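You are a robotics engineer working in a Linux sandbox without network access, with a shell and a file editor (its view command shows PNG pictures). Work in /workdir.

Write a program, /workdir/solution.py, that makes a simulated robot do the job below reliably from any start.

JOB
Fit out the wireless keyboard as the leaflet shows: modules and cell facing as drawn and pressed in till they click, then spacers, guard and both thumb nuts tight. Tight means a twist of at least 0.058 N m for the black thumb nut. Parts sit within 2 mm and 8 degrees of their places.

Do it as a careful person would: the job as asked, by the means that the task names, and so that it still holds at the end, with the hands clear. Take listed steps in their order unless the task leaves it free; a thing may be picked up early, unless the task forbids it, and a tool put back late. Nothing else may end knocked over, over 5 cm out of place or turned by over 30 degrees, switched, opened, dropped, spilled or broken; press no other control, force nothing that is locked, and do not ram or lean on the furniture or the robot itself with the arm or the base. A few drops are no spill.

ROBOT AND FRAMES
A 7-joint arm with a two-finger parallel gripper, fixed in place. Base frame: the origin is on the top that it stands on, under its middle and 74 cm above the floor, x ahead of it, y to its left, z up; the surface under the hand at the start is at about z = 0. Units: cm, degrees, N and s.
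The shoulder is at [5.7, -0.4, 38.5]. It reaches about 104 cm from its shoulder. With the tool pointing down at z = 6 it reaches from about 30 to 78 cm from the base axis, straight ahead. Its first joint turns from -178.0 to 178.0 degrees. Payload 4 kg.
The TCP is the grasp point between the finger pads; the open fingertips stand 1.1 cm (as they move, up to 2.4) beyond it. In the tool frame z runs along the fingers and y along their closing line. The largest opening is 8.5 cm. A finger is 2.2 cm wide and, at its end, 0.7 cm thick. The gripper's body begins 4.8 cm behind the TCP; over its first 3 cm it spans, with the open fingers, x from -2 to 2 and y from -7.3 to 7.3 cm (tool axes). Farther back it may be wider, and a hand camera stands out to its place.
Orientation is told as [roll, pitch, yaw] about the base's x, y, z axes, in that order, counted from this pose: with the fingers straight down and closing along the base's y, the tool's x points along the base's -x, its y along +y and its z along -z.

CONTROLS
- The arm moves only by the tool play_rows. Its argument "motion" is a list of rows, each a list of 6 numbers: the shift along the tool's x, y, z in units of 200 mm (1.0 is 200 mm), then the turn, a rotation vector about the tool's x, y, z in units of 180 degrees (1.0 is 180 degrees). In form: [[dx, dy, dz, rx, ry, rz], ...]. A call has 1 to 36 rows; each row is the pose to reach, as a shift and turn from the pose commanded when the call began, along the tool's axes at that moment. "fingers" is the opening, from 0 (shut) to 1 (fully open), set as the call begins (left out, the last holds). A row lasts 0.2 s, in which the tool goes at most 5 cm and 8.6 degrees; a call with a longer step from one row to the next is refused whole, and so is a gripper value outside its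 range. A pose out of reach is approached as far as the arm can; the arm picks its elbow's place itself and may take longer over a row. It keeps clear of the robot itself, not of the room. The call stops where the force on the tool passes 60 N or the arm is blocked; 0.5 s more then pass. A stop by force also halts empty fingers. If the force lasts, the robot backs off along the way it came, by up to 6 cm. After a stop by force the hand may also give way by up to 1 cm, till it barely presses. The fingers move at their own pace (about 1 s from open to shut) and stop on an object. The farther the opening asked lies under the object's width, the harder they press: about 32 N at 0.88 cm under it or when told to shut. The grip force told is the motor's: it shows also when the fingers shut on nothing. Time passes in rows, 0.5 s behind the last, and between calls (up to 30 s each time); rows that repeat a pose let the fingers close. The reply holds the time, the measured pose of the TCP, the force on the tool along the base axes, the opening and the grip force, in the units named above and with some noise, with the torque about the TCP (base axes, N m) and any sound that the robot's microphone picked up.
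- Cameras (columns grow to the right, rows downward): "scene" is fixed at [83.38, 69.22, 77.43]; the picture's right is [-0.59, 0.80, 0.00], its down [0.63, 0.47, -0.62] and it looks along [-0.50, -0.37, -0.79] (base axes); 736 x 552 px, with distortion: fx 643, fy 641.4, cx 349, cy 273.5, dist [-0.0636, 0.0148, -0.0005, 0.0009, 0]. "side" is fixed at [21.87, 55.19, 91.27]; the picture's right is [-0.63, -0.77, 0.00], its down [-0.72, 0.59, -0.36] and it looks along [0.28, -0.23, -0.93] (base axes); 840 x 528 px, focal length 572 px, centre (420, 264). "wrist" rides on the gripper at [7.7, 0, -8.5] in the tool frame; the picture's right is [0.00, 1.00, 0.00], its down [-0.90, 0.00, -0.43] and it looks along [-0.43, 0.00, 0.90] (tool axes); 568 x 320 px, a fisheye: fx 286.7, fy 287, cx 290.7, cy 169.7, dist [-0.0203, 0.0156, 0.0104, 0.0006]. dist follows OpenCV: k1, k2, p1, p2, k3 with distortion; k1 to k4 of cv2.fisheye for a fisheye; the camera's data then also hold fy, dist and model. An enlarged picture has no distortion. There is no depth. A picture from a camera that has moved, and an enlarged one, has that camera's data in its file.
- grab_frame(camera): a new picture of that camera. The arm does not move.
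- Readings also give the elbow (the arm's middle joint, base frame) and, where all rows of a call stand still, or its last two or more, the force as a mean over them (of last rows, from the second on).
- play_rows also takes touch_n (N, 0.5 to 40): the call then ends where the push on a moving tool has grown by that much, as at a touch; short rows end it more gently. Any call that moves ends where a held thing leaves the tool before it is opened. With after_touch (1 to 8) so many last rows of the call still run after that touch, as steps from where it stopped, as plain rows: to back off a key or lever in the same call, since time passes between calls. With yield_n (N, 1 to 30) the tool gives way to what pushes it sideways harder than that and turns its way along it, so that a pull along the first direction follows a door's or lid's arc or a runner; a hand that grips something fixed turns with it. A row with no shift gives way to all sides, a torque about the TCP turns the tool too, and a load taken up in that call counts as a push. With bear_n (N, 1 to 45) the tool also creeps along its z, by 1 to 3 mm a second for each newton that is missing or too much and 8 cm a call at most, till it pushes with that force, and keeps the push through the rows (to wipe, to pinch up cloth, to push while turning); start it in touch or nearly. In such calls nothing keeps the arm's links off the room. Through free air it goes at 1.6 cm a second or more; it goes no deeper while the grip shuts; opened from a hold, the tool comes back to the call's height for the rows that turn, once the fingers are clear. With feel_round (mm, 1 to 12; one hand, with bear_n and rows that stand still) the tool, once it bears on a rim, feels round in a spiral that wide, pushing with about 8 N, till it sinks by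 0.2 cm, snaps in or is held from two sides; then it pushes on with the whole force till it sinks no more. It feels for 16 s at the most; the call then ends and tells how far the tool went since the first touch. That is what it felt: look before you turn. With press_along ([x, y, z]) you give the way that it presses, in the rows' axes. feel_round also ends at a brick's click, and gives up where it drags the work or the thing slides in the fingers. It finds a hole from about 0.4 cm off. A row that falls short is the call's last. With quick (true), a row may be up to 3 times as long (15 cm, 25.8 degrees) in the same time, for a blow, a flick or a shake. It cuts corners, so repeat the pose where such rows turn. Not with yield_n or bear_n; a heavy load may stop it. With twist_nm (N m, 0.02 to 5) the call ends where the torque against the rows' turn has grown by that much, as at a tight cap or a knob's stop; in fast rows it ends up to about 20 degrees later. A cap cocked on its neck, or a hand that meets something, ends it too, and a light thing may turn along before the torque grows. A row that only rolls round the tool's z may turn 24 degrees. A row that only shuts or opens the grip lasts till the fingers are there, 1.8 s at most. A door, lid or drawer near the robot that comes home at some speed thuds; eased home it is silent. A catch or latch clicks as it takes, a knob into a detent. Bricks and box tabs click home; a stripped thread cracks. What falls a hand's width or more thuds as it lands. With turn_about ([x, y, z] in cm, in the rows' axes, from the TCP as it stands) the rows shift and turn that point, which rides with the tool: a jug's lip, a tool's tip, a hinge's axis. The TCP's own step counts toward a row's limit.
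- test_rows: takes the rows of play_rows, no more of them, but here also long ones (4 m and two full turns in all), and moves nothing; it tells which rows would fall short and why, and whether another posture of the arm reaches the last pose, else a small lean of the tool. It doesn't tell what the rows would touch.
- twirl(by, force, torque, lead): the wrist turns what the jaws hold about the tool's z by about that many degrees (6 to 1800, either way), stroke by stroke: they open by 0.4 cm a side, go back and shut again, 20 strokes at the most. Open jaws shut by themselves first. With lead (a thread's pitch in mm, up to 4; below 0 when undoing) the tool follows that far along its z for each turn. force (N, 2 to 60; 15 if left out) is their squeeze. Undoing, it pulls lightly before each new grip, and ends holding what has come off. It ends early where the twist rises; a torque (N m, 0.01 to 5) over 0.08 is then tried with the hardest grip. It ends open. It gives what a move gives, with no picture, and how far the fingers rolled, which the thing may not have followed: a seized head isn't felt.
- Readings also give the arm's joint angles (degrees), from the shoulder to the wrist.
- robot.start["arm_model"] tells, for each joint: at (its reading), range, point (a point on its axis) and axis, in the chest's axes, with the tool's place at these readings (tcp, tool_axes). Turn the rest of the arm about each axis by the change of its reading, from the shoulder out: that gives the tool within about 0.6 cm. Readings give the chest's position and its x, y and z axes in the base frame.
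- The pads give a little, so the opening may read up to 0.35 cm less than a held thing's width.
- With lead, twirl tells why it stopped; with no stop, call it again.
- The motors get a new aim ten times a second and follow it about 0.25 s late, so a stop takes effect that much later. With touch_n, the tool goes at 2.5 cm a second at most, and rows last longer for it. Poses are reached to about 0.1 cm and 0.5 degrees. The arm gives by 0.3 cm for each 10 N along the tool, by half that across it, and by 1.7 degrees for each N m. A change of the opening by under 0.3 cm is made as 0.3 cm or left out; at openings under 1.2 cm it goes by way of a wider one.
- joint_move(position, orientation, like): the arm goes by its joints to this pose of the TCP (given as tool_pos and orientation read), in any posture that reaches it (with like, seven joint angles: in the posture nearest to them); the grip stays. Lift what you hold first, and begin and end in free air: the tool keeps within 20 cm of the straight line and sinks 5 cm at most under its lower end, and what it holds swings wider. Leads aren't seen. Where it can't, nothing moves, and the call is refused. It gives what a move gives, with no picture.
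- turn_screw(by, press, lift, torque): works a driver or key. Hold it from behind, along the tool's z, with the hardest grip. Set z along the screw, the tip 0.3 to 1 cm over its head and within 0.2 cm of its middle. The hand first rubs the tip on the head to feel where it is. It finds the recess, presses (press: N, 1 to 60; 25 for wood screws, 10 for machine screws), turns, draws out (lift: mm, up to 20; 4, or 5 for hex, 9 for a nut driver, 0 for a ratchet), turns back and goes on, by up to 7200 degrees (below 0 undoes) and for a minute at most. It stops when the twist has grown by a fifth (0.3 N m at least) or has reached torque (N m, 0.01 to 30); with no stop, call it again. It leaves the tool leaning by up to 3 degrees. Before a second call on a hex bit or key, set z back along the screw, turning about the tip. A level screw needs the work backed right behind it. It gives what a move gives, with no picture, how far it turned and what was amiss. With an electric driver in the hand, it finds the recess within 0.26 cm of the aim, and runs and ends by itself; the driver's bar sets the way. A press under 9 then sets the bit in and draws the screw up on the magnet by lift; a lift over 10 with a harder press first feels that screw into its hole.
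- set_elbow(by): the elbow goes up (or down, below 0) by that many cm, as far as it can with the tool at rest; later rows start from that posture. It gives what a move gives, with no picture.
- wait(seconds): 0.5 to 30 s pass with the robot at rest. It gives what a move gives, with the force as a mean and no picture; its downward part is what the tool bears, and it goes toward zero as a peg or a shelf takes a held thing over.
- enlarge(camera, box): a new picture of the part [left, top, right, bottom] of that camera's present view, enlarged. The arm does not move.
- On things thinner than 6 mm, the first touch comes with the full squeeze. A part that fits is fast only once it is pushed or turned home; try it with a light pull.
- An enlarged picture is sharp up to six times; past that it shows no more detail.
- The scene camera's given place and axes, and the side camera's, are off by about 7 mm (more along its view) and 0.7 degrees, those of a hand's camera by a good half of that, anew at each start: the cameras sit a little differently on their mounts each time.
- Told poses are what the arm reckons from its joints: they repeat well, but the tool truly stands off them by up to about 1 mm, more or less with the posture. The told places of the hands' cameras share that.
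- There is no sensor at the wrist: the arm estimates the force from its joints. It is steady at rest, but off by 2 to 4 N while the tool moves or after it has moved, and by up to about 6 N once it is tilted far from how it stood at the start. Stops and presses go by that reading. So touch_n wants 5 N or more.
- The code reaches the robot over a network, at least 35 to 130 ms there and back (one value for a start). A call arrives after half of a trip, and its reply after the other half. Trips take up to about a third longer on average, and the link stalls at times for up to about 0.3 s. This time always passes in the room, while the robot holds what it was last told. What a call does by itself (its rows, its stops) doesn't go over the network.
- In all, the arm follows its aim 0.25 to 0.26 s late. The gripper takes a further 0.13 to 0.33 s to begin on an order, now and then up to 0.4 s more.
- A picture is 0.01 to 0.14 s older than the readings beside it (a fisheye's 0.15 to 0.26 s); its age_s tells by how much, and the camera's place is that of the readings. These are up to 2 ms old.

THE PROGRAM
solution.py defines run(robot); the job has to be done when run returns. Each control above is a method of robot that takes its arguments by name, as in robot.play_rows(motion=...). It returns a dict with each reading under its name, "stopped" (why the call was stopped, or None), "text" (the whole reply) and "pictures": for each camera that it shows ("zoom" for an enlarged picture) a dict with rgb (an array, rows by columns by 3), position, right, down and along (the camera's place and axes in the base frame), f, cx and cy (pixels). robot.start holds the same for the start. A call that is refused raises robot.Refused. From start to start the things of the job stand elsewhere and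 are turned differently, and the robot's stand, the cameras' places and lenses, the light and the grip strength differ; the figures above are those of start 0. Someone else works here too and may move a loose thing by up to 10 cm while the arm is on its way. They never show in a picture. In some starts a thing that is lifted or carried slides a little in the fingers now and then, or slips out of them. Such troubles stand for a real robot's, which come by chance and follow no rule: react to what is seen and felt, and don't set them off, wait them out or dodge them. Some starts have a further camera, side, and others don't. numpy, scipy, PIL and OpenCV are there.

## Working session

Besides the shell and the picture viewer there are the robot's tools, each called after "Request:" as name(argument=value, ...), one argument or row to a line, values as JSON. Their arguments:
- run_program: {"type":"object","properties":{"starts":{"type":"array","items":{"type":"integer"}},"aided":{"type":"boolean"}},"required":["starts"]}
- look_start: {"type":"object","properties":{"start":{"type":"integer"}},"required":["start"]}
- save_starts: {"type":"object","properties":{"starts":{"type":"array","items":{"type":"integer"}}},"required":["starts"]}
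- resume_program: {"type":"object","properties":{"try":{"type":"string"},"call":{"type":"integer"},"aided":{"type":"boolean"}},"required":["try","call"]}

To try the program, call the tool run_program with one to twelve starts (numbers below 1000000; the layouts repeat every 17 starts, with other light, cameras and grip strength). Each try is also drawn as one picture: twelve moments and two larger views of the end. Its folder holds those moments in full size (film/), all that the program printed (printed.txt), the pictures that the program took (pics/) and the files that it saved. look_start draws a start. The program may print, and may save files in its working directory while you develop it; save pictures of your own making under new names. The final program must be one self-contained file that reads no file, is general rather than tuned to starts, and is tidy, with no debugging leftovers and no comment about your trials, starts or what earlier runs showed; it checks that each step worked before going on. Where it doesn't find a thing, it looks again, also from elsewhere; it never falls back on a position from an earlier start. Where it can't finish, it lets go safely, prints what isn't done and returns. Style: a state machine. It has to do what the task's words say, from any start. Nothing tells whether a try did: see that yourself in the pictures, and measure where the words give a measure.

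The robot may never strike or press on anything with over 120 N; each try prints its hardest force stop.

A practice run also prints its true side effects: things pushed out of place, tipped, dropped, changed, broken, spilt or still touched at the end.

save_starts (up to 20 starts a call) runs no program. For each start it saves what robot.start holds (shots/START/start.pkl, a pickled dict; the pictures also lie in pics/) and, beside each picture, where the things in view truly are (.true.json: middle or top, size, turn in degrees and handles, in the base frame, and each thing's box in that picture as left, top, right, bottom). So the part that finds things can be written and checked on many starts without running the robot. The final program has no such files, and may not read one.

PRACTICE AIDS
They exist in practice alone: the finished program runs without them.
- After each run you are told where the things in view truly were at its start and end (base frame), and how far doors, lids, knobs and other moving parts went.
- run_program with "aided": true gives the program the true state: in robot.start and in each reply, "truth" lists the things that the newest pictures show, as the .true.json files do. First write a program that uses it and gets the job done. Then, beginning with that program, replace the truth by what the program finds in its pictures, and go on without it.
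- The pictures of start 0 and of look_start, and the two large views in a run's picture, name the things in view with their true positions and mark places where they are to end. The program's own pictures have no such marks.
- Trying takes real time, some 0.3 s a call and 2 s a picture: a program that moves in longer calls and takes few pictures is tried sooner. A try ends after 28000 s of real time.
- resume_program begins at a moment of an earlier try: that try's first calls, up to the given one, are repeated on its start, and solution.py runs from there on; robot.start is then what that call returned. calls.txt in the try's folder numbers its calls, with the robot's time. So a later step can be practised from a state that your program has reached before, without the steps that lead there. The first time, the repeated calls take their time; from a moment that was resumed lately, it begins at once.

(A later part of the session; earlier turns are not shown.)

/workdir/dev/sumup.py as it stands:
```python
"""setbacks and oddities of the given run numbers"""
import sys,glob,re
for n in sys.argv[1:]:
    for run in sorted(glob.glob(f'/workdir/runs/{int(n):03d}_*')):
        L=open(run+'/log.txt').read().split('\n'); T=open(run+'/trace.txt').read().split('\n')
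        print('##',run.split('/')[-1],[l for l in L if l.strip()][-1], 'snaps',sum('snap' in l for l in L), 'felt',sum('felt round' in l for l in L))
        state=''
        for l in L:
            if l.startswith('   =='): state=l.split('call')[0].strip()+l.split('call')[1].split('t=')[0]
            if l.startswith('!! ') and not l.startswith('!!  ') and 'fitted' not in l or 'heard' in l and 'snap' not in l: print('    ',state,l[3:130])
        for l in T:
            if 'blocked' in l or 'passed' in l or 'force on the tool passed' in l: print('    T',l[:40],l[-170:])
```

Request:
run_program(
  starts=[174,175,176,177,178,179,180,181,182,183,184,185],
)

```text
start 174: the program ran to its end; ended at 1199 s after 518 calls; force stops 0; side effects: none; picture: runs/057_start174/film.png
truly, at the start (base frame, cm): clear guard plate middle [49.3, 14.4, 1.9], turned 45.0 degrees; brass spacer middle [74.2, 18.0, 2.0], turned 69.0 degrees; brass spacer middle [67.3, 16.0, 2.0], turned -175.0 degrees; blue controller module middle [32.9, 1.1, 1.6], turned -7.0 degrees; red radio module middle [45.7, -13.9, 1.6], turned 49.0 degrees; purple display module middle [40.4, -19.8, 0.6], turned -98.0 degrees; green cell middle [46.6, -5.5, 1.7], turned -64.0 degrees; black thumb nut middle [75.5, 23.1, 1.7], turned -21.0 degrees; black thumb nut middle [71.1, 25.0, 1.7], turned 65.0 degrees; wireless keyboard middle [58.3, 5.4, 3.0], turned 45.0 degrees; green kit board middle [55.3, 8.3, 1.0], turned 45.0 degrees; leaflet middle [45.5, 33.9, 13.3], turned 39.0 degrees
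truly, at the end (base frame, cm): clear guard plate middle [55.7, 7.8, 4.3], turned 45.0 degrees; brass spacer middle [49.1, 1.2, 3.2], turned 44.0 degrees; brass spacer middle [62.4, 14.5, 3.2], turned -135.0 degrees; blue controller module middle [54.6, 6.8, 3.0], turned 45.0 degrees; red radio module middle [57.3, 9.5, 2.9], turned 45.0 degrees; purple display module middle [60.0, 12.1, 2.9], turned 45.0 degrees; green cell middle [51.6, 3.8, 3.1], turned 45.0 degrees; black thumb nut middle [49.1, 1.2, 5.1], turned -50.0 degrees; black thumb nut middle [62.4, 14.5, 5.1], turned 27.0 degrees; wireless keyboard middle [58.3, 5.3, 3.0], turned 45.0 degrees; green kit board middle [55.3, 8.3, 1.0], turned 45.0 degrees; leaflet middle [45.5, 33.9, 13.3], turned 39.0 degrees
pick: the red module is not where it was
The keyboard is fitted out.

start 175: the program ran to its end; ended at 1318 s after 563 calls; force stops 0; side effects: none; picture: runs/057_start175/film.png
truly, at the start (base frame, cm): clear guard plate middle [49.3, 14.4, 1.9], turned 45.0 degrees; brass spacer middle [61.7, 32.0, 1.1], turned 171.0 degrees; brass spacer middle [73.5, 12.9, 2.0], turned 26.0 degrees; blue controller module middle [41.3, -2.4, 1.6], turned -127.0 degrees; red radio module middle [39.1, 2.8, 1.6], turned -81.0 degrees; purple display module middle [30.8, 1.6, 1.0], turned -92.0 degrees; green cell middle [45.7, -6.9, 1.7], turned 45.0 degrees; black thumb nut middle [68.2, 22.6, 1.7], turned 153.0 degrees; black thumb nut middle [68.9, 12.7, 1.7], turned -41.0 degrees; wireless keyboard middle [58.3, 5.4, 3.0], turned 45.0 degrees; green kit board middle [55.3, 8.3, 1.0], turned 45.0 degrees
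truly, at the end (base frame, cm): clear guard plate middle [55.8, 7.9, 4.3], turned 45.0 degrees; brass spacer middle [49.1, 1.3, 3.2], turned -135.0 degrees; brass spacer middle [62.5, 14.6, 3.2], turned 61.0 degrees; blue controller module middle [54.6, 6.8, 3.0], turned 45.0 degrees; red radio module middle [57.4, 9.6, 2.9], turned 45.0 degrees; purple display module middle [60.0, 12.2, 2.9], turned 45.0 degrees; green cell middle [51.7, 3.9, 3.1], turned 45.0 degrees; black thumb nut middle [49.1, 1.3, 5.1], turned 115.0 degrees; black thumb nut middle [62.4, 14.6, 5.1], turned -75.0 degrees; wireless keyboard middle [58.3, 5.4, 3.0], turned 45.0 degrees; green kit board middle [55.3, 8.3, 1.0], turned 45.0 degrees; leaflet middle [43.6, 32.6, 13.3], turned 42.0 degrees
lay_down: stopped in row 4: the held thing left the tool; the commanded pose is now the measured one
pick: stopped in row 5: the held thing left the tool; the commanded pose is now the measured one
The keyboard is fitted out.

start 176: the program ran to its end; ended at 1091 s after 444 calls; force stops 0; side effects: none; picture: runs/057_start176/film.png
truly, at the start (base frame, cm): clear guard plate middle [29.7, 40.0, 1.9], turned 90.0 degrees; brass spacer middle [37.4, 58.0, 2.0], turned -144.0 degrees; brass spacer middle [26.0, 64.3, 1.0], turned -140.0 degrees; blue controller module middle [47.6, 18.2, 1.6], turned 38.0 degrees; red radio module middle [34.7, 25.1, 1.6], turned 151.0 degrees; purple display module middle [26.9, 22.1, 1.6], turned 53.0 degrees; green cell middle [42.2, 22.5, 1.7], turned 90.0 degrees; black thumb nut middle [34.2, 53.1, 1.7], turned -143.0 degrees; black thumb nut middle [30.2, 59.7, 1.7], turned 63.0 degrees; leaflet middle [11.5, 42.4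, 13.3], turned 86.0 degrees; green kit board middle [38.2, 40.0, 1.0], turned 90.0 degrees
truly, at the end (base frame, cm): clear guard plate middle [38.8, 40.0, 4.3], turned 90.0 degrees; brass spacer middle [38.8, 30.6, 3.2], turned -150.0 degrees; brass spacer middle [38.8, 49.4, 3.2], turned -150.0 degrees; blue controller module middle [38.7, 38.4, 3.0], turned 90.0 degrees; red radio module middle [38.8, 42.3, 2.9], turned 90.0 degrees; purple display module middle [38.8, 46.0, 2.9], turned 90.0 degrees; green cell middle [38.8, 34.2, 3.1], turned 90.0 degrees; black thumb nut middle [38.8, 49.4, 5.1], turned 176.0 degrees; black thumb nut middle [38.8, 30.6, 5.1], turned 38.0 degrees; wireless keyboard middle [42.4, 40.0, 3.0], turned 90.0 degrees; green kit board middle [38.2, 40.0, 1.0], turned 90.0 degrees; leaflet middle [11.5, 42.4, 13.3], turned 86.0 degrees
line_up: the right thumb nut has slid in the fingers
The keyboard is fitted out.

start 177: the program ran to its end; ended at 1455 s after 618 calls; force stops 0; side effects: none; picture: runs/057_start177/film.png
truly, at the start (base frame, cm): clear guard plate middle [24.7, 45.0, 1.9], turned 90.0 degrees; brass spacer middle [43.0, 61.8, 2.0], turned -100.0 degrees; brass spacer middle [45.6, 70.0, 1.0], turned -52.0 degrees; blue controller module middle [19.2, 29.9, 0.5], turned 170.0 degrees; red radio module middle [43.2, 25.3, 1.6], turned 80.0 degrees; purple display module middle [26.9, 31.1, 1.6], turned -166.0 degrees; green cell middle [42.0, 29.8, 1.7], turned -86.0 degrees; black thumb nut middle [20.2, 67.9, 0.8], turned -90.0 degrees; black thumb nut middle [23.2, 62.1, 1.7], turned -14.0 degrees; wireless keyboard middle [37.4, 45.0, 3.0], turned 90.0 degrees; green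 kit board middle [33.2, 45.0, 1.0], turned 90.0 degrees; leaflet middle [7.3, 48.2, 13.3], turned 92.0 degrees
truly, at the end (base frame, cm): clear guard plate middle [33.8, 45.1, 4.3], turned 90.0 degrees; brass spacer middle [33.8, 54.4, 3.2], turned -90.0 degrees; brass spacer middle [33.8, 35.6, 3.2], turned -30.0 degrees; blue controller module middle [33.7, 43.4, 3.0], turned 90.0 degrees; red radio module middle [33.8, 47.3, 2.9], turned 90.0 degrees; purple display module middle [33.8, 51.0, 2.9], turned 90.0 degrees; green cell middle [33.8, 39.2, 3.1], turned 90.0 degrees; black thumb nut middle [33.8, 35.6, 5.1], turned -105.0 degrees; black thumb nut middle [33.7, 54.4, 5.1], turned -51.0 degrees; wireless keyboard middle [37.4, 45.0, 3.0], turned 90.0 degrees; green kit board middle [33.2, 45.0, 1.0], turned 90.0 degrees; leaflet middle [7.3, 48.2, 13.3], turned 92.0 degrees
pick: the blue module is not where it was
The keyboard is fitted out.

start 178: the program ran to its end; ended at 1139 s after 500 calls; force stops 0; side effects: none; picture: runs/057_start178/film.png
truly, at the start (base frame, cm): clear guard plate middle [49.3, 14.4, 1.9], turned 45.0 degrees; brass spacer middle [75.7, 14.8, 2.0], turned -135.0 degrees; brass spacer middle [64.1, 27.8, 2.0], turned -148.0 degrees; blue controller module middle [45.6, -11.6, 1.6], turned 62.0 degrees; red radio module middle [37.3, 6.1, 1.6], turned 57.0 degrees; purple display module middle [32.7, -11.1, 0.6], turned -136.0 degrees; green cell middle [44.8, -1.8, 1.7], turned -56.0 degrees; black thumb nut middle [78.7, 17.5, 1.7], turned -159.0 degrees; black thumb nut middle [69.2, 20.0, 1.7], turned -40.0 degrees; leaflet middle [36.5, 27.6, 13.3], turned 43.0 degrees; green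 kit board middle [55.3, 8.4, 1.0], turned 45.0 degrees; wireless keyboard middle [58.3, 5.4, 3.0], turned 45.0 degrees
truly, at the end (base frame, cm): clear guard plate middle [55.8, 8.0, 4.3], turned 45.0 degrees; brass spacer middle [49.1, 1.4, 3.2], turned -135.0 degrees; brass spacer middle [62.4, 14.6, 3.2], turned 165.0 degrees; blue controller module middle [54.6, 6.9, 3.0], turned 45.0 degrees; red radio module middle [57.4, 9.6, 2.9], turned 45.0 degrees; purple display module middle [60.0, 12.2, 2.9], turned 45.0 degrees; green cell middle [51.6, 3.9, 3.1], turned 45.0 degrees; black thumb nut middle [49.1, 1.4, 5.1], turned 177.0 degrees; black thumb nut middle [62.4, 14.6, 5.1], turned -78.0 degrees; wireless keyboard middle [58.3, 5.5, 3.0], turned 45.0 degrees; green kit board middle [55.3, 8.4, 1.0], turned 45.0 degrees; leaflet middle [36.5, 27.6, 13.3], turned 43.0 degrees
bring: stopped in row 5: the held thing left the tool; the commanded pose is now the measured one
The keyboard is fitted out.

start 179: the program ran to its end; ended at 1209 s after 487 calls; force stops 0; side effects: none; picture: runs/057_start179/film.png
truly, at the start (base frame, cm): clear guard plate middle [45.0, 24.7, 1.9], turned 180.0 degrees; brass spacer middle [21.2, 28.2, 2.0], turned 138.0 degrees; brass spacer middle [32.4, 34.0, 2.0], turned -135.0 degrees; blue controller module middle [63.7, 22.0, 1.6], turned 62.0 degrees; red radio module middle [68.7, 30.3, 1.7], turned -44.0 degrees; purple display module middle [68.6, 47.4, 0.6], turned 89.0 degrees; green cell middle [60.8, 36.3, 1.7], turned 123.0 degrees; black thumb nut middle [24.0, 22.5, 1.7], turned 122.0 degrees; black thumb nut middle [29.0, 38.0, 1.7], turned 105.0 degrees; leaflet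 middle [52.8, 6.6, 13.3], turned -180.0 degrees; green kit board middle [45.0, 33.2, 1.0], turned 180.0 degrees; wireless keyboard middle [45.0, 37.4, 3.0], turned 180.0 degrees
truly, at the end (base frame, cm): clear guard plate middle [44.9, 33.9, 4.3], turned 180.0 degrees; brass spacer middle [35.5, 33.8, 3.2], turned 120.0 degrees; brass spacer middle [54.3, 33.8, 3.2], turned -121.0 degrees; blue controller module middle [46.5, 33.8, 3.0], turned 180.0 degrees; red radio module middle [42.6, 33.9, 2.9], turned 180.0 degrees; purple display module middle [38.9, 33.9, 2.9], turned 180.0 degrees; green cell middle [50.7, 33.8, 3.1], turned -180.0 degrees; black thumb nut middle [54.3, 33.8, 5.1], turned 132.0 degrees; black thumb nut middle [35.5, 33.8, 5.1], turned 66.0 degrees; wireless keyboard middle [44.9, 37.4, 3.0], turned 180.0 degrees; green kit board middle [45.0, 33.2, 1.0], turned -180.0 degrees; leaflet middle [52.8, 6.6, 13.3], turned -180.0 degrees
The keyboard is fitted out.

start 180: the program ran to its end; ended at 1300 s after 553 calls; force stops 0; side effects: none; picture: runs/057_start180/film.png
truly, at the start (base frame, cm): clear guard plate middle [49.3, 14.4, 1.9], turned 45.0 degrees; brass spacer middle [58.1, 24.1, 2.0], turned 107.0 degrees; brass spacer middle [65.0, 26.8, 2.0], turned 55.0 degrees; blue controller module middle [48.7, -19.0, 0.5], turned -85.0 degrees; red radio module middle [42.6, -8.2, 1.6], turned -145.0 degrees; purple display module middle [29.0, 2.4, 0.6], turned -34.0 degrees; green cell middle [51.1, -7.8, 1.7], turned 162.0 degrees; black thumb nut middle [62.0, 20.4, 1.7], turned -168.0 degrees; black thumb nut middle [71.9, 22.6, 1.7], turned 27.0 degrees; green plug middle [16.3, -35.4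, 0.5], turned 45.0 degrees; wireless keyboard middle [58.3, 5.4, 3.0], turned 45.0 degrees; green cable middle [19.6, -45.7, 0.3]; green kit board middle [55.3, 8.4, 1.0], turned 45.0 degrees
truly, at the end (base frame, cm): clear guard plate middle [55.8, 8.0, 4.3], turned 45.0 degrees; brass spacer middle [62.4, 14.7, 3.2], turned 104.0 degrees; brass spacer middle [49.1, 1.4, 3.2], turned 60.0 degrees; blue controller module middle [54.6, 6.9, 3.0], turned 45.0 degrees; red radio module middle [57.4, 9.6, 2.9], turned 45.0 degrees; purple display module middle [60.0, 12.2, 2.9], turned 45.0 degrees; green cell middle [51.6, 3.9, 3.1], turned 45.0 degrees; black thumb nut middle [62.4, 14.6, 5.1], turned 161.0 degrees; black thumb nut middle [49.1, 1.4, 5.1], turned -11.0 degrees; wireless keyboard middle [58.3, 5.5, 3.0], turned 45.0 degrees; green kit board middle [55.3, 8.4, 1.0], turned 45.0 degrees; leaflet middle [34.9, 25.2, 13.3], turned 49.0 degrees
pick: the red module is not where it was
The keyboard is fitted out.

start 181: the program ran to its end; ended at 1348 s after 583 calls; force stops 0; side effects: none; picture: runs/057_start181/film.png
truly, at the start (base frame, cm): clear guard plate middle [45.7, 17.9, 1.9], turned 45.0 degrees; brass spacer middle [54.7, 29.7, 2.0], turned -49.0 degrees; brass spacer middle [57.8, 33.2, 2.0], turned -144.0 degrees; blue controller module middle [31.2, -4.6, 1.6], turned 11.0 degrees; red radio module middle [30.4, 5.4, 1.6], turned 77.0 degrees; purple display module middle [51.0, -8.0, 0.6], turned -87.0 degrees; green cell middle [39.5, 1.4, 1.7], turned 79.0 degrees; black thumb nut middle [59.0, 26.7, 1.7], turned 167.0 degrees; black thumb nut middle [60.2, 21.6, 1.7], turned -3.0 degrees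; wireless keyboard middle [54.7, 8.9, 3.0], turned 45.0 degrees
truly, at the end (base frame, cm): clear guard plate middle [52.2, 11.5, 4.3], turned 45.0 degrees; brass spacer middle [58.8, 18.1, 3.2], turned -60.0 degrees; brass spacer middle [45.5, 4.8, 3.2], turned -146.0 degrees; blue controller module middle [51.0, 10.3, 3.0], turned 45.0 degrees; red radio module middle [53.8, 13.1, 2.9], turned 45.0 degrees; purple display module middle [56.4, 15.7, 2.9], turned 45.0 degrees; green cell middle [48.1, 7.3, 3.1], turned 46.0 degrees; black thumb nut middle [45.5, 4.8, 5.1], turned 133.0 degrees; black thumb nut middle [58.8, 18.1, 5.1], turned -102.0 degrees; wireless keyboard middle [54.7, 8.9, 3.0], turned 45.0 degrees; green kit board middle [51.8, 11.9, 1.0], turned 45.0 degrees; leaflet middle [37.8, 36.0, 13.3], turned 44.0 degrees
bring: stopped in row 7: the held thing left the tool; the commanded pose is now the measured one
bring: stopped in row 7: the held thing left the tool; the commanded pose is now the measured one
The keyboard is fitted out.

start 182: the program ran to its end; ended at 1353 s after 609 calls; force stops 0; side effects: none; picture: runs/057_start182/film.png
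truly, at the start (base frame, cm): clear guard plate middle [49.3, 14.4, 1.9], turned 45.0 degrees; brass spacer middle [67.4, 14.5, 2.0], turned 134.0 degrees; brass spacer middle [58.1, 25.2, 2.0], turned 61.0 degrees; blue controller module middle [37.4, 4.2, 1.6], turned -153.0 degrees; red radio module middle [31.7, -11.5, 0.9], turned -141.0 degrees; purple display module middle [45.8, -13.2, 1.6], turned -75.0 degrees; green cell middle [48.9, -4.9, 1.7], turned 28.0 degrees; black thumb nut middle [64.8, 17.0, 1.7], turned 175.0 degrees; black thumb nut middle [81.3, 13.8, 0.7], turned 90.0 degrees; wireless keyboard middle [58.3, 5.4, 3.0], turned 45.0 degrees; green kit board middle [55.3, 8.4, 1.0], turned 45.0 degrees
truly, at the end (base frame, cm): clear guard plate middle [55.8, 8.0, 4.3], turned 45.0 degrees; brass spacer middle [62.5, 14.6, 3.2], turned 104.0 degrees; brass spacer middle [49.1, 1.3, 3.2], turned 59.0 degrees; blue controller module middle [54.6, 6.9, 3.0], turned 45.0 degrees; red radio module middle [57.4, 9.6, 2.9], turned 45.0 degrees; purple display module middle [60.0, 12.2, 2.9], turned 45.0 degrees; green cell middle [51.6, 3.9, 3.1], turned 45.0 degrees; black thumb nut middle [49.1, 1.3, 5.1], turned 147.0 degrees; black thumb nut middle [62.4, 14.6, 5.1], turned 7.0 degrees; wireless keyboard middle [58.3, 5.4, 3.0], turned 45.0 degrees; green kit board middle [55.3, 8.4, 1.0], turned 45.0 degrees; leaflet middle [35.4, 23.3, 13.3], turned 40.0 degrees
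pick: the left spacer was not made out between the fingers
bring: stopped in row 8: the held thing left the tool; the commanded pose is now the measured one
The keyboard is fitted out.

start 183: the program ran to its end; ended at 1161 s after 472 calls; force stops 0; side effects: none; picture: runs/057_start183/film.png
truly, at the start (base frame, cm): clear guard plate middle [38.7, 10.8, 1.9], turned 45.0 degrees; brass spacer middle [58.6, 10.1, 2.0], turned 62.0 degrees; brass spacer middle [62.4, 20.6, 2.0], turned 56.0 degrees; blue controller module middle [26.3, 2.1, 1.6], turned -167.0 degrees; red radio module middle [32.6, -10.8, 1.6], turned 75.0 degrees; purple display module middle [35.4, -18.4, 1.6], turned 73.0 degrees; green cell middle [39.0, -11.2, 1.7], turned -13.0 degrees; black thumb nut middle [56.9, 26.8, 1.7], turned -74.0 degrees; black thumb nut middle [55.2, 13.2, 1.7], turned -22.0 degrees; leaflet middle [28.2, 25.7, 13.3], turned 46.0 degrees
truly, at the end (base frame, cm): clear guard plate middle [45.1, 4.4, 4.3], turned 45.0 degrees; brass spacer middle [51.8, 11.0, 3.2], turned 58.0 degrees; brass spacer middle [38.5, -2.2, 3.2], turned 57.0 degrees; blue controller module middle [44.0, 3.3, 2.9], turned 45.0 degrees; red radio module middle [46.8, 6.1, 2.9], turned 45.0 degrees; purple display module middle [49.4, 8.6, 2.9], turned 45.0 degrees; green cell middle [41.0, 0.4, 3.1], turned 45.0 degrees; black thumb nut middle [38.5, -2.2, 5.1], turned -119.0 degrees; black thumb nut middle [51.8, 11.1, 5.1], turned -69.0 degrees; wireless keyboard middle [47.7, 1.9, 3.0], turned 45.0 degrees; green kit board middle [44.7, 4.8, 1.0], turned 45.0 degrees; leaflet middle [28.2, 25.7, 13.3], turned 46.0 degrees
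pick: the red module was not made out between the fingers
The keyboard is fitted out.

start 184: the program ran to its end; ended at 1261 s after 507 calls; force stops 0; side effects: none; picture: runs/057_start184/film.png
truly, at the start (base frame, cm): clear guard plate middle [45.0, 24.7, 1.9], turned 180.0 degrees; brass spacer middle [25.4, 43.3, 2.0], turned -25.0 degrees; brass spacer middle [24.1, 25.0, 2.0], turned -142.0 degrees; blue controller module middle [58.7, 24.9, 1.6], turned -118.0 degrees; red radio module middle [67.8, 44.2, 1.6], turned -46.0 degrees; purple display module middle [65.5, 27.1, 1.6], turned 32.0 degrees; green cell middle [59.2, 40.8, 1.7], turned 109.0 degrees; black thumb nut middle [22.4, 19.0, 0.8], turned -77.0 degrees; black thumb nut middle [29.3, 38.2, 1.7], turned 167.0 degrees
truly, at the end (base frame, cm): clear guard plate middle [45.0, 33.8, 4.3], turned -180.0 degrees; brass spacer middle [35.6, 33.8, 3.2], turned 0.0 degrees; brass spacer middle [54.4, 33.8, 3.2], turned -180.0 degrees; blue controller module middle [46.6, 33.8, 3.0], turned -180.0 degrees; red radio module middle [42.7, 33.8, 2.9], turned 179.0 degrees; purple display module middle [39.0, 33.8, 2.9], turned -180.0 degrees; green cell middle [50.8, 33.8, 3.1], turned 180.0 degrees; black thumb nut middle [54.4, 33.8, 5.1], turned 166.0 degrees; black thumb nut middle [35.6, 33.8, 5.1], turned 130.0 degrees; wireless keyboard middle [45.0, 37.4, 3.0], turned -180.0 degrees; green kit board middle [45.0, 33.2, 1.0], turned 180.0 degrees; leaflet middle [53.5, 6.8, 13.3], turned 173.0 degrees
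set_down: the red module does not stand on its seat
The keyboard is fitted out.

start 185: the program ran to its end; ended at 1357 s after 579 calls; force stops 0; side effects: none; picture: runs/057_start185/film.png
truly, at the start (base frame, cm): clear guard plate middle [29.7, 45.0, 1.9], turned 90.0 degrees; brass spacer middle [30.6, 65.5, 2.0], turned -84.0 degrees; brass spacer middle [24.3, 60.5, 0.5], turned 90.0 degrees; blue controller module middle [28.4, 31.3, 1.6], turned 110.0 degrees; red radio module middle [38.6, 24.8, 1.6], turned -117.0 degrees; purple display module middle [33.3, 14.8, 0.7], turned -4.0 degrees; green cell middle [42.8, 30.7, 1.7], turned -178.0 degrees; black thumb nut middle [37.5, 64.5, 1.7], turned -155.0 degrees; black thumb nut middle [41.1, 65.8, 1.7], turned 76.0 degrees; wireless keyboard middle [42.4, 45.0, 3.0], turned 90.0 degrees; green kit board middle [38.2, 45.0, 1.0], turned 90.0 degrees; leaflet middle [12.0, 35.2, 13.3], turned 83.0 degrees
truly, at the end (base frame, cm): clear guard plate middle [38.8, 45.0, 4.3], turned 90.0 degrees; brass spacer middle [38.8, 54.4, 3.2], turned -90.0 degrees; brass spacer middle [38.8, 35.6, 3.2], turned 90.0 degrees; blue controller module middle [38.8, 43.4, 3.0], turned 90.0 degrees; red radio module middle [38.8, 47.3, 2.9], turned 90.0 degrees; purple display module middle [38.8, 51.0, 2.9], turned 90.0 degrees; green cell middle [38.8, 39.2, 3.1], turned 90.0 degrees; black thumb nut middle [38.8, 54.4, 5.1], turned 66.0 degrees; black thumb nut middle [38.8, 35.6, 5.1], turned 62.0 degrees; wireless keyboard middle [42.4, 45.0, 3.0], turned 90.0 degrees; green kit board middle [38.2, 45.0, 1.0], turned 90.0 degrees; leaflet middle [12.0, 35.2, 13.3], turned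 83.0 degrees
pick: the blue module is not where it was
pick: stopped in row 6: the held thing left the tool; the commanded pose is now the measured one
bring: stopped in row 11: the held thing left the tool; the commanded pose is now the measured one
The keyboard is fitted out.
```

```bash
cd /workdir && python dev/sumup.py 57 && wc -l src/* solution.py && cat dev/mk.sh
```

```text
## 057_start174 !! The keyboard is fitted out. snaps 4 felt 1
     == [15] 166 pick red module  pick: the red module is not where it was
## 057_start175 !! The keyboard is fitted out. snaps 4 felt 0
     == [43] 328 lay_down left spacer  lay_down: stopped in row 4: the held thing left the tool; the commanded pose is now the measured one
     == [49] 364 pick left spacer  pick: stopped in row 5: the held thing left the tool; the commanded pose is now the measured one
## 057_start176 !! The keyboard is fitted out. snaps 4 felt 2
     == [67] 392 line_up right thumb nut  line_up: the right thumb nut has slid in the fingers
## 057_start177 !! The keyboard is fitted out. snaps 4 felt 1
     == [13] 181 pick blue module  pick: the blue module is not where it was
## 057_start178 !! The keyboard is fitted out. snaps 4 felt 0
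     == [24] 219 bring purple module  bring: stopped in row 5: the held thing left the tool; the commanded pose is now the measured one
## 057_start179 !! The keyboard is fitted out. snaps 4 felt 0
## 057_start180 !! The keyboard is fitted out. snaps 4 felt 1
     == [18] 202 pick red module  pick: the red module is not where it was
## 057_start181 !! The keyboard is fitted out. snaps 4 felt 1
     == [38] 307 bring cell  bring: stopped in row 7: the held thing left the tool; the commanded pose is now the measured one
     == [79] 492 bring right thumb nut  bring: stopped in row 7: the held thing left the tool; the commanded pose is now the measured one
## 057_start182 !! The keyboard is fitted out. snaps 4 felt 0
     == [39] 297 pick left spacer  pick: the left spacer was not made out between the fingers
     == [79] 535 bring right thumb nut  bring: stopped in row 8: the held thing left the tool; the commanded pose is now the measured one
## 057_start183 !! The keyboard is fitted out. snaps 4 felt 0
     == [15] 170 pick red module  pick: the red module was not made out between the fingers
## 057_start184 !! The keyboard is fitted out. snaps 4 felt 1
     == [18] 191 set_down red module  set_down: the red module does not stand on its seat
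## 057_start185 !! The keyboard is fitted out. snaps 4 felt 1
     == [4] 101 pick blue module  pick: the blue module is not where it was
     == [18] 196 pick red module  pick: stopped in row 6: the held thing left the tool; the commanded pose is now the measured one
     == [38] 316 bring cell  bring: stopped in row 11: the held thing left the tool; the commanded pose is now the measured one
   187 src/s0_geom.py
   110 src/s1_models.py
   386 src/s2_vision.py
   202 src/s3_arm.py
   423 src/s4_plan.py
   144 src/s5_eyes.py
   511 src/s6_job.py
  2017 solution.py
  3980 total
cd /workdir; if [ "$1" = final ]; then cat src/s*.py | grep -v '#dbg$' > solution.py; else cat src/s*.py dev/dbg.py $1 > solution.py; fi; python -m py_compile solution.py
```

```bash
cd /workdir && cat src/s6_job.py
```

```text
# ---------------------------------------------------------------- finding the parts

class Finder:
    """Looks for loose parts and enters them in the room."""
    AREAS = [(-22, 0), (22, 0), (0, 0), (-22, -14), (22, -14), (-32, 10), (32, 10), (0, -14), (-40, -8), (40, -8)]

    def __init__(self, eyes, room):
        self.eyes, self.room = eyes, room

    def ground(self, spot):
        return np.median(self.room.floor(ring(0.6, 0, 9, spot[:2])[:, :2], ("board", "fixtures", "keyboard", "guard")))

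    def taken(self, spot, within):
        return any(norm(T[:3, 3] - spot) < within for name, (_, T) in self.room.things.items() if name in SMALL_PARTS)

    def plausible(self, spot):
        """Whether a lost part could lie there: on the free table, and not where another one lies."""
        x, y, _ = carry(inverse(self.room.things["board"][1]), spot)
        return abs(x) < 52 and -24 < y < 30 and not self.taken(spot, 1.2) \
            and self.room.distances(spot[None], set(self.room.things) - {"stand", "leaflet"})[0] > 0

    def belief(self, fit):
        """How well a fit is borne out; not at all if it lies in another part or under the ground."""
        spot = fit.pose[:3, 3]
        return fit.credit * fit.support * (not self.taken(spot, 0.9) and spot[2] > self.ground(spot) - 0.15)

    def examine(self, step, spot, centred=False):
        """Looks closely at a spot, and again where the pictures cut the part off; tells whether it lies there."""
        shape, fits = SHAPES[step.kind], []
        views = self.eyes.look(spot, 14, 29, 3) if step.kind == "guard" else self.eyes.look(spot, 4.2)
        if len(views) < 2:
            return False
        seeds = [point for _, point in blobs(step.kind, views, self.room, spot, 4) if norm(point - spot) < 3][:1] or [spot]
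        for seed in seeds:
            fits.append(recognise(step.kind, views, seed, self.ground(seed)))
            if len(seeds) < 3 and norm(fits[-1].pose[:2, 3] - seed[:2]) > 0.6:
                seeds.append(fits[-1].pose[:3, 3])
        fit = max(fits, key=self.belief)
        note(f"examine {step.name}: credit {fit.credit:.2f} support {fit.support:.2f} tilt {angle(fit.pose[:3, 2], Z):.0f} yaw {heading(fit.pose[:3, 0]):.0f}", fit.pose[:3, 3], len(fits))  #dbg
        if self.belief(fit) < (4.5 if step.kind == "guard" else 0.12):
            return False
        corners = carry(fit.pose, shape.corners)
        if not centred and any(view.holds(view.project(corners)).mean() < 0.9 for view in views):
            return self.examine(step, fit.pose[:3, 3], True)
        sunk = (self.room.floor(corners[:, :2], ("board",)) - corners[:, 2]).max()
        self.room.things[step.name] = shape, nudged(fit.pose, Z * sunk * (0 < sunk < 0.25))
        return True

    def search(self, steps, middle, radius, tries=4):
        """Surveys an area, then examines the likeliest spots for each part; tells whether all were found."""
        views = self.eyes.look(middle, radius, 2 * radius)
        for step in steps if views else ():
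            spots = [spot for _, spot in blobs(step.kind, views, self.room, middle, radius) if self.plausible(spot)]
            any(self.examine(step, spot) for spot in spots[:tries])
        return all(step.name in self.room.things for step in steps)

    def find(self, step, last_seen):
        """Looks where the part was last seen, then round there, then all over the work place."""
        kit = self.room.things["board"][1]
        if last_seen is not None:
            spot = np.r_[last_seen[:2, 3], self.ground(last_seen[:3, 3]) + 0.7]
            if self.examine(step, spot) or self.search([step], spot, 11 + SHAPES[step.kind].radius, 3):
                return True
        areas = sorted(self.AREAS, key=lambda area: np.hypot(area[0] - 8 * step.side, area[1]))
        return any(self.search([step], carry(kit, [*area, BOARD_TOP]), 19) for area in areas)


# ---------------------------------------------------------------- the job

# A step's seat is the part's final pose in the kit's frame. Coming down, the part first meets the keyboard at the height
# entry above its seat, and it comes to rest at the height landing, from where it has to be pressed or screwed home.
Step = collections.namedtuple("Step", "name kind seat entry landing side")
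STEPS = [Step(f"{paint} module", paint, pose([x, ROW, SOCKET_TOP + 0.33]), 0.55, 0.43, -1) for paint, (x, *_) in SOCKETS.items()] \
    + [Step("cell", "cell", pose([HOLDER, ROW, DECK + 0.86]), 1.25, 0.49, -1)] \
    + [Step(f"{side} spacer", "spacer", pose([x, ROW, DECK + 1.0], turn(Z * 30)), 2.89, 0, 1) for side, x in zip(SIDES, STUDS)] \
    + [Step("guard", "guard", pose([0, ROW, DECK + 2.15]), 0.89, 0, 0)] \
    + [Step(f"{side} thumb nut", "nut", pose([x, ROW, DECK + 3.18]), 0.59, 0.42, 1) for side, x in zip(SIDES, STUDS)]
SMALL_PARTS = [step.name for step in STEPS if step.kind != "guard"]
CLICKING = (*SOCKETS, "cell")
LOOKOUTS = [pose(R=turn(Z * bearing)) @ pose([38, 0, 50], hand_axes(150)) for bearing in (30, -10, 65, -45)]
PITCH_MM, TIGHT_NM = 0.7, 0.1
MOST_SETBACKS, MOST_PICKS = 10, 14


class Job:
    """The state machine. Each state is a method that returns the next one; a Setback leads to recover."""

    def __init__(self, robot):
        self.arm, self.room = Arm(robot), Room()
        self.pilot = Pilot(self.arm, Kinematics(robot.start), self.room)
        self.eyes = Eyes(self.arm, self.pilot, self.room)
        self.planner, self.finder = Planner(self.pilot, self.room), Finder(self.eyes, self.room)
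        self.lookouts = itertools.cycle(LOOKOUTS)
        self.todo, self.kit, self.ready = list(STEPS), None, False
        self.held, self.width, self.last_seen, self.placed = None, 0, None, None
        self.setbacks, self.picks, self.shunned, self.clicks, self.presses = 0, 0, [], 0, 0

    def run(self):
        state = self.find_kit
        state = getattr(self, "first", state)  #dbg
        while state:
            keep(self, state)  #dbg
            try:
                state = state()
            except Setback as setback:
                print(f"{state.__name__}: {setback}")
                self.setbacks += 1
                state = self.recover if self.setbacks <= MOST_SETBACKS else self.finish

    @property
    def step(self):
        return self.todo[0]

    @property
    def shape(self):
        return SHAPES[self.step.kind]

    @property
    def seat(self):
        return self.room.things["keyboard"][1] @ self.step.seat

    @property
    def shut(self):
        """The opening asked for a grip. Fingers that miss the guard would fold it up if they closed further."""
        return 4.0 if self.step.kind == "guard" else 0.0

    @property
    def enough(self):
        """The support from which on a fit of the part counts. Of a nut often no more than the rim shows."""
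        return 0.34 if self.step.kind == "nut" else 0.42

    @property
    def clicked(self):
        return self.arm.clicks > self.clicks

    # -------- getting to know the place

    def find_kit(self):
        cameras = ["wrist"] * (self.setbacks > 0) + ["scene", "side"]
        self.furnish(self.eyes.find_board([camera for camera in cameras if camera in self.eyes.lenses]))
        self.room.things["leaflet"] = LEAFLET_ZONE, self.kit
        self.rise(37)
        above = self.kit @ pose([0, -4, 28], hand_axes(-90))
        self.pilot.hub = self.pilot.posture(above)
        self.pilot.travel(above, self.pilot.hub)
        return self.calibrate

    def look_elsewhere(self):
        """Takes the hand to the next lookout, high over the table."""
        self.rise(45)
        self.pilot.travel(next(self.lookouts))
        self.arm.rest()
        return self.find_kit

    def rise(self, height):
        self.arm.play(self.arm.line(nudged(self.arm.pose, Z * max(0, height - self.arm.pose[2, 3])), 3))

    def furnish(self, kit):
        self.kit = kit
        self.room.things.update(board=(BOARD, kit), fixtures=(FIXTURES, kit), keyboard=(KEYBOARD, kit), surroundings=(SURROUNDINGS, kit))

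    def calibrate(self):
        self.furnish(self.eyes.calibrate(self.kit))
        self.room.things["leaflet"] = LEAFLET, self.eyes.find_leaflet(self.kit)
        self.ready, self.setbacks = True, 0
        note("kit", self.kit[:3, 3], heading(self.kit[:3, 0]))  #dbg
        return self.survey

    def survey(self):
        self.finder.find(next(step for step in STEPS if step.kind == "guard"), self.kit @ pose([0, RAILS, 0]))
        for side in (1, -1):
            self.finder.search([step for step in STEPS if step.side == side], carry(self.kit, [22 * side, 0, BOARD_TOP]), 19)
        return self.begin_step

    def begin_step(self):
        if not self.todo:
            return self.finish
        self.setbacks, self.picks, self.shunned, self.last_seen = 0, 0, [], None
        self.clicks, self.presses = self.arm.clicks, 0
        return self.pick if self.step.name in self.room.things else self.locate

    def locate(self):
        """Finds the part anew, and goes on with whatever it still needs."""
        name, kind = self.step.name, self.step.kind
        self.room.things.pop(name, None)
        if not self.finder.find(self.step, self.last_seen):
            self.setbacks += 3
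            raise Setback(f"the {name} was not found")
        self.last_seen = self.room.things[name][1]
        aside, above, tilt = self.misfit(self.last_seen)
        if aside > 0.3 or tilt > 12 or not -0.3 < above < self.step.entry + 0.15:
            return self.pick
        self.placed = self.seat_like(self.last_seen)
        if kind == "nut":
            return self.take_nut
        if kind in CLICKING and self.presses < (2 if above < 0.3 or self.clicked else aside < 0.2):
            return self.press_home
        return self.end_step if above < 0.15 or self.clicked else self.pick

    # -------- handling a part

    def pick(self):
        name, kind = self.step.name, self.step.kind
        self.last_seen = T = self.room.things[name][1]
        self.picks, self.clicks, self.presses = self.picks + 1, self.arm.clicks, 0
        if self.picks > MOST_PICKS:
            return self.finish
        grasp = self.planner.choose(name, kind, T, self.shunned)
        if grasp is None:
            raise Setback(f"there is no room to grip the {name}")
        note(f"grasp width {grasp.width:.1f} open {grasp.opening:.1f} lean {angle((T @ grasp.grip)[:3, 2], -Z):.0f} work {grasp.work:.1f} cost {grasp.cost:.2f}")  #dbg
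        self.arm.fingers(grasp.opening)
        self.pilot.travel(nudged(T @ grasp.grip, Z * HOVER), grasp.posture)
        fit = confirm(self.shape, T, self.snap(T))
        note(f"hover support {fit.support:.2f}", gap(T, fit.pose))  #dbg
        if fit.support < self.enough or norm(gap(T, fit.pose)[:3]) > 0.3:
            raise Setback(f"the {name} is not where it was")
        T = fit.pose
        self.shunned.append(T @ grasp.grip)
        self.reach_down(T @ grasp.grip, grasp)
        self.arm.fingers(self.shut)
        note("shut", self.arm.opening, self.arm.reply["grasp_force"])  #dbg
        width = max(self.arm.opening, EMPTY + 0.35) if grasp.work == ROUGH_WORK else grasp.width
        if abs(self.arm.opening - width) > 0.3:
            self.arm.fingers(grasp.opening)
            raise Setback(f"the fingers did not close on the {name} as planned")
        del self.room.things[name]
        self.hold(inverse(self.arm.pose) @ T, width)
        self.arm.glide(nudged(self.arm.pose, Z * HOVER), 0.7)
        if not self.measure_held():
            raise Setback(f"the {name} was not made out between the fingers")
        if self.picks < 4:
            self.shunned.pop()
        return self.lay_down if grasp.work else self.bring

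    def reach_down(self, T, grasp):
        """Lowers the open fingers round the part; where they must come close to the floor, they feel for it."""
        self.arm.settle(nudged(T, Z * HOVER))
        if self.arm.feel(0.15 - HOVER, 0.25) and self.arm.pose[2, 3] > T[2, 3] + 0.3:
            raise Setback("the fingers met something on the way down")
        shut, spread = (carry(T, finger_points(round(opening, 2))) for opening in (grasp.width, grasp.opening))
        spare = (shut[:, 2] - self.room.floor(shut[:, :2], ("board",))).min()
        growth = spread[:, 2].min() - shut[:, 2].min()
        if spare < 0.2 and self.arm.feel(-(spare + growth + 0.5), 0.08):
            note(f"floor felt; spare {spare:.2f} growth {growth:.2f} change {self.arm.pose[2, 3] - T[2, 3] + growth + spare:.2f}")  #dbg
            return
        self.arm.glide(T, 0.2)
        self.arm.settle(T)

    def hold(self, held, width):
        self.held, self.width = held, width
        self.pilot.load = np.zeros((0, 3)) if held is None else carry(held, self.shape.corners)

    def snap(self, T):
        return self.eyes.snap(T[:3, 3], 20 if self.step.kind == "guard" else self.shape.radius + 1.0)

    def feel_held(self):
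        if self.arm.opening < self.width - 0.35:
            raise Setback(f"the {self.step.name} has left the fingers")

    def measure_held(self):
        """Looks where the part is between the fingers; tells whether it was made out."""
        self.arm.rest()
        self.feel_held()
        T = self.arm.pose @ self.held
        fit = follow(self.step.kind, self.snap(T), T, self.arm.pose)
        note(f"held support {fit.support:.2f}", gap(self.held, inverse(self.arm.pose) @ fit.pose))  #dbg
        if fit.support > self.enough:
            self.hold(inverse(self.arm.pose) @ fit.pose, self.width)
        return fit.support > self.enough

    def let_go(self):
        self.last_seen = self.arm.pose @ self.held
        self.arm.fingers(self.width + 0.7)
        self.hold(None, 0)
        self.arm.rest()
        self.arm.glide(nudged(self.arm.pose, Z * HOVER), 0.7)

    def lay_down(self):
        way, T, rest = self.planner.laying(self.step.name, self.step.kind, self.held, self.width)
        self.arm.trace(way)
        sure = self.measure_held()
        lowest = min(carry(T, self.pilot.load)[:, 2].min() + 0.1, carry(T, finger_points(round(self.width, 2)))[:, 2].min() - 0.05)
        floor = T[2, 3] - lowest + carry(rest, self.shape.corners)[:, 2].min()
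        if self.arm.feel(floor - self.arm.pose[2, 3], 0.2):
            note("touched", self.arm.pose[2, 3] - floor)  #dbg
            self.feel_held()
            obstacle = f"obstacle {self.step.name} {self.picks}"
            if sure and self.arm.pose[2, 3] > floor + 0.7 and obstacle not in self.room.things:
                self.room.things[obstacle] = OBSTACLE, level(rest, 0)
                raise Setback("the place to lay the part down is not free")
        self.let_go()
        self.last_seen = rest
        return self.locate

    # -------- fitting a part

    def seat_like(self, T):
        """Of the poses in which the part sits right, the one most like T."""
        return min((self.seat @ pose(R=like) for like in likes(self.step.kind, True)), key=lambda seat: norm(gap(seat, T)[3:]))

    def misfit(self, T):
        """How far the part is beside its seat and above it, and how far it is turned from it."""
        offset = gap(self.seat_like(T), T)
        return norm(offset[:2]), offset[2], norm(offset[3:])

    def sight_keyboard(self):
        """Takes the keyboard's pose as the hand's camera sees it from here: it has play in its nest, and the arm has small errors."""
        view, before = self.eyes.snap(self.seat[:3, 3], 5), self.room.things["keyboard"][1]
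        things = [(self.shape, self.arm.pose @ self.held)] + [self.room.things[step.name] for step in STEPS if step not in self.todo]
        view.masks += [(shape, T) for shape, T in things if "glass" not in shape.paints]
        guesses = [before] + sweep_level(KEYBOARD, before, [view], (0.35, 0.35), (0,), 0.05)
        fit = firmest(KEYBOARD, guesses, [view], (8, 6, 4, 3, 2), (0.15, 0.15, 0.02, 0.05, 0.05, 0.2))
        note(f"keyboard support {fit.support:.2f}", carry(fit.pose, self.step.seat[:3, 3]) - self.seat[:3, 3], gap(self.kit, fit.pose))  #dbg
        if fit.support > 0.45:
            self.room.things["keyboard"] = KEYBOARD, level(fit.pose, self.kit[2, 3])

    def over_seat(self, seat, height):
        """The hand's pose with the held part that far above its entry to the seat."""
        return nudged(seat @ inverse(self.held), Z * (self.step.entry + height))

    def bring(self):
        """Carries the part low over the board to its seat; where the arm has to change its posture, it goes by the joints."""
        entry, seatings = self.step.entry, self.planner.seatings(self.step, self.seat, self.held, self.width)[:12]
        for self.placed in seatings:
            way = self.pilot.way(self.over_seat(self.placed, HOVER), HOVER + entry)
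            if way:
                self.arm.trace(way)
                return self.line_up
        for self.placed in seatings:
            q = self.pilot.approach(self.over_seat(self.placed, -entry), HOVER + entry, self.arm.joints)
            if q is not None and self.pilot.gets_to(self.over_seat(self.placed, HOVER), q):
                return self.line_up
        return self.lay_down

    def line_up(self):
        for height in (1.0, 0.4):
            if not self.measure_held():
                raise Setback(f"the {self.step.name} was not made out between the fingers")
            if height < 1.0:
                self.sight_keyboard()
            seatings = self.planner.seatings(self.step, self.seat, self.held, self.width)
            if not seatings or norm(gap(self.arm.pose, self.over_seat(seatings[0], 0))[3:]) > 35:
                raise Setback(f"the {self.step.name} has slid in the fingers")
            self.placed = seatings[0]
            self.arm.glide(self.over_seat(self.placed, height), height / 2)
        self.arm.settle(self.over_seat(self.placed, 0.4))
        return self.set_down

    def offset(self):
        """Where the held part is, counted from its seat."""
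        return gap(self.placed, self.arm.pose @ self.held)[:3]

    def set_down(self):
        """Lowers the part till it is borne; if it has come down on a rim, it feels round for its hole."""
        name, kind, _, entry, landing, _ = self.step
        self.arm.feel(landing - 0.45 - self.offset()[2], 0.06 if kind in SOCKETS else 0.15)
        note(f"touch {self.arm.stopped is not None} landing {landing}", gap(self.placed, self.arm.pose @ self.held))  #dbg
        if kind not in CLICKING and self.offset()[2] > min(landing + 0.25, entry - 0.07):
            self.arm.bear(8, feel_round=2.5)
            note(f"felt round", self.offset(), self.arm.reply["text"][-200:])  #dbg
        if self.offset()[2] > landing + (0.12 if kind == "nut" else 0.35):
            raise Setback(f"the {name} did not go into its place")
        self.feel_held()
        if kind == "nut":
            return self.tighten
        if kind in SOCKETS:
            self.plug_in()
            landing = np.clip(self.offset()[2] + 0.05, 0.15, landing)
        self.let_go()
        if kind not in CLICKING:
            return self.check
        if not self.clicked and not self.stands(nudged(self.placed, Z * landing), [self.snap(self.placed)]):
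            raise Setback(f"the {name} does not stand on its seat")
        return self.press_home

    def plug_in(self):
        """Pushes the held module into its socket. Where it stays on the rim, it feels round for the mouth."""
        top = self.arm.pose[2, 3]
        for search in (0, 3, 4):
            if search:
                self.arm.bear(14, feel_round=search)
                note(f"felt round {search}", self.offset(), self.arm.reply["force"], self.arm.stopped)  #dbg
            for force in (16, 22, 26):
                self.arm.bear(force, yield_n=2)
                note(f"plug {force}", self.offset(), self.arm.reply["force"])  #dbg
                if self.clicked or force > 16 and self.arm.pose[2, 3] < top - 0.15:
                    return self.arm.bear(4)
                if self.offset()[2] > self.step.entry - 0.04:
                    break
        raise Setback(f"the {self.step.name} did not find its socket")

    def above_seat(self, opening, tips):
        """Brings the fingers over the part on its seat; gives the pose with the fingertips at that point, counted from the seat."""
        self.arm.fingers(opening)
        poses = [self.seat @ pose(tips + Z * tip_depth(opening), hand_axes(azimuth)) for azimuth in (-90, 90, 0, 180)]
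        for T in sorted(poses[:2], key=lambda T: norm(gap(self.arm.pose, T)[3:])) + poses[2:]:
            above = nudged(T, Z * HOVER)
            if norm(gap(self.arm.pose, above) * [1, 1, 1, 0.1, 0.1, 0.1]) < 2.5:
                self.arm.glide(above, 0.5)
            else:
                q = self.pilot.approach(T, HOVER, self.arm.joints)
                if q is None:
                    continue
                self.pilot.travel(above, q)
            self.arm.settle(above)
            return T
        raise Setback("the seat is out of reach")

    def press_home(self):
        """Presses the part that stands loose on its seat with the shut fingertips, harder and harder till it clicks."""
        name, kind, _, _, landing, _ = self.step
        over = np.array([0, -0.25 if kind in SOCKETS else 0, 5])
        T = self.above_seat(0, over - Z * self.shape.cast(over, -Z[None])[1][0])
        self.arm.feel(-HOVER - 0.2, 0.2)
        note("top", self.arm.pose[2, 3] - T[2, 3])  #dbg
        if self.arm.pose[2, 3] > T[2, 3] + landing + 0.35:
            raise Setback("the fingers met something on the way down")
        for force in (24, 30, 36):
            if force == 24 or not self.clicked:
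                self.arm.bear(force, yield_n=2)
                note(f"bear {force}", self.arm.pose[2, 3] - T[2, 3], self.arm.reply["force"])  #dbg
        self.arm.bear(4)
        note("eased", self.arm.pose[2, 3] - T[2, 3], self.arm.reply["force"])  #dbg
        self.arm.glide(nudged(self.arm.pose, Z * HOVER), 0.7)
        self.arm.fingers(4)
        self.last_seen, self.presses = self.placed, self.presses + 1
        if not self.clicked:
            raise Setback(f"the {name} did not click")
        return self.check

    def take_nut(self):
        T = self.above_seat(2.5, Z * (self.misfit(self.last_seen)[1] - 0.4))
        if self.arm.feel(-HOVER, 0.25) and self.arm.pose[2, 3] > T[2, 3] + 0.3:
            raise Setback("the fingers met something on the way down")
        return self.tighten

    def tighten(self):
        """Turns the nut till it is tight, and once more to make sure."""
        self.last_seen, stops = self.placed, 0
        self.hold(None, 0)
        for _ in range(7):
            self.arm.call("twirl", by=120 if stops else 720, force=15, torque=TIGHT_NM, lead=PITCH_MM)
            stops = stops + 1 if "twist" in (self.arm.stopped or "") else 0
            note("twirl", self.arm.reply.get("fingers rolled"), self.arm.stopped, self.arm.pose[2, 3])  #dbg
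            if stops == 2:
                self.arm.glide(nudged(self.arm.pose, Z * HOVER), 0.7)
                return self.check
        raise Setback(f"the {self.step.name} did not come tight")

    def stands(self, T, views):
        """Whether the views show the part in that pose."""
        guesses = [T] + sweep_level(self.shape, T, views, (0.15, 0.15), range(0, 60, 10) if self.step.kind == "spacer" else (0,), 0.03)
        fit = firmest(self.shape, guesses, views, (8, 6, 4, 3, 2), (0.1, 0.1, 0.05 if len(views) < 2 else 0.3, 1, 1, 5))
        offset = gap(T, fit.pose)
        note(f"stands support {fit.support:.2f}", offset)  #dbg
        return fit.support > self.enough and norm(offset[:2]) < 0.2 and abs(offset[2]) < 0.2 and angle(fit.pose[:3, 2], T[:3, 2]) < 7

    def check(self):
        self.room.things[self.step.name] = self.shape, self.placed
        if not self.stands(self.placed, [self.snap(self.placed)]):
            views = self.eyes.look(self.placed[:3, 3], self.shape.radius + 2.5, 19 + self.shape.radius / 2)
            if not views or not self.stands(self.placed, views):
                raise Setback(f"the {self.step.name} does not look seated")
        return self.end_step

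    def end_step(self):
        self.room.things[self.step.name] = self.shape, self.placed
        self.todo.pop(0)
        return self.begin_step

    # -------- when things go wrong, and the end

    def back_off(self):
        """Lifts the hand clear; it lets go of a part that has latched or does not come along."""
        if self.held is not None:
            self.arm.call("wait", seconds=1)
            self.last_seen = self.arm.pose @ self.held
            if self.arm.opening < self.shut + EMPTY or self.clicked:
                self.let_go()
            elif self.arm.opening < self.width - 0.35:
                self.width = self.arm.opening
        if self.room.clearance(carry(self.arm.pose, self.pilot.hand())) < 2.5 and self.arm.feel(HOVER, 0.3, 12) and self.held is not None:
            self.let_go()

    def recover(self):
        if not self.ready:
            return self.look_elsewhere
        self.back_off()
        return self.locate if self.held is None else self.lay_down

    def finish(self):
        try:
            if self.ready and self.todo:
                self.back_off()
            if self.held is not None:
                self.lay_down()
            if self.pilot.hub is not None:
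                self.pilot.travel(self.pilot.kinematics.forward(self.pilot.hub)[0], self.pilot.hub)
        except Setback as setback:
            print(f"finish: {setback}")
            if self.held is not None:
                self.arm.feel(-self.arm.pose[2, 3], 0.4)
                self.let_go()
        print("Not done: " + ", ".join(step.name for step in self.todo) if self.todo else "The keyboard is fitted out.")


def run(robot):
    Job(robot).run()
```

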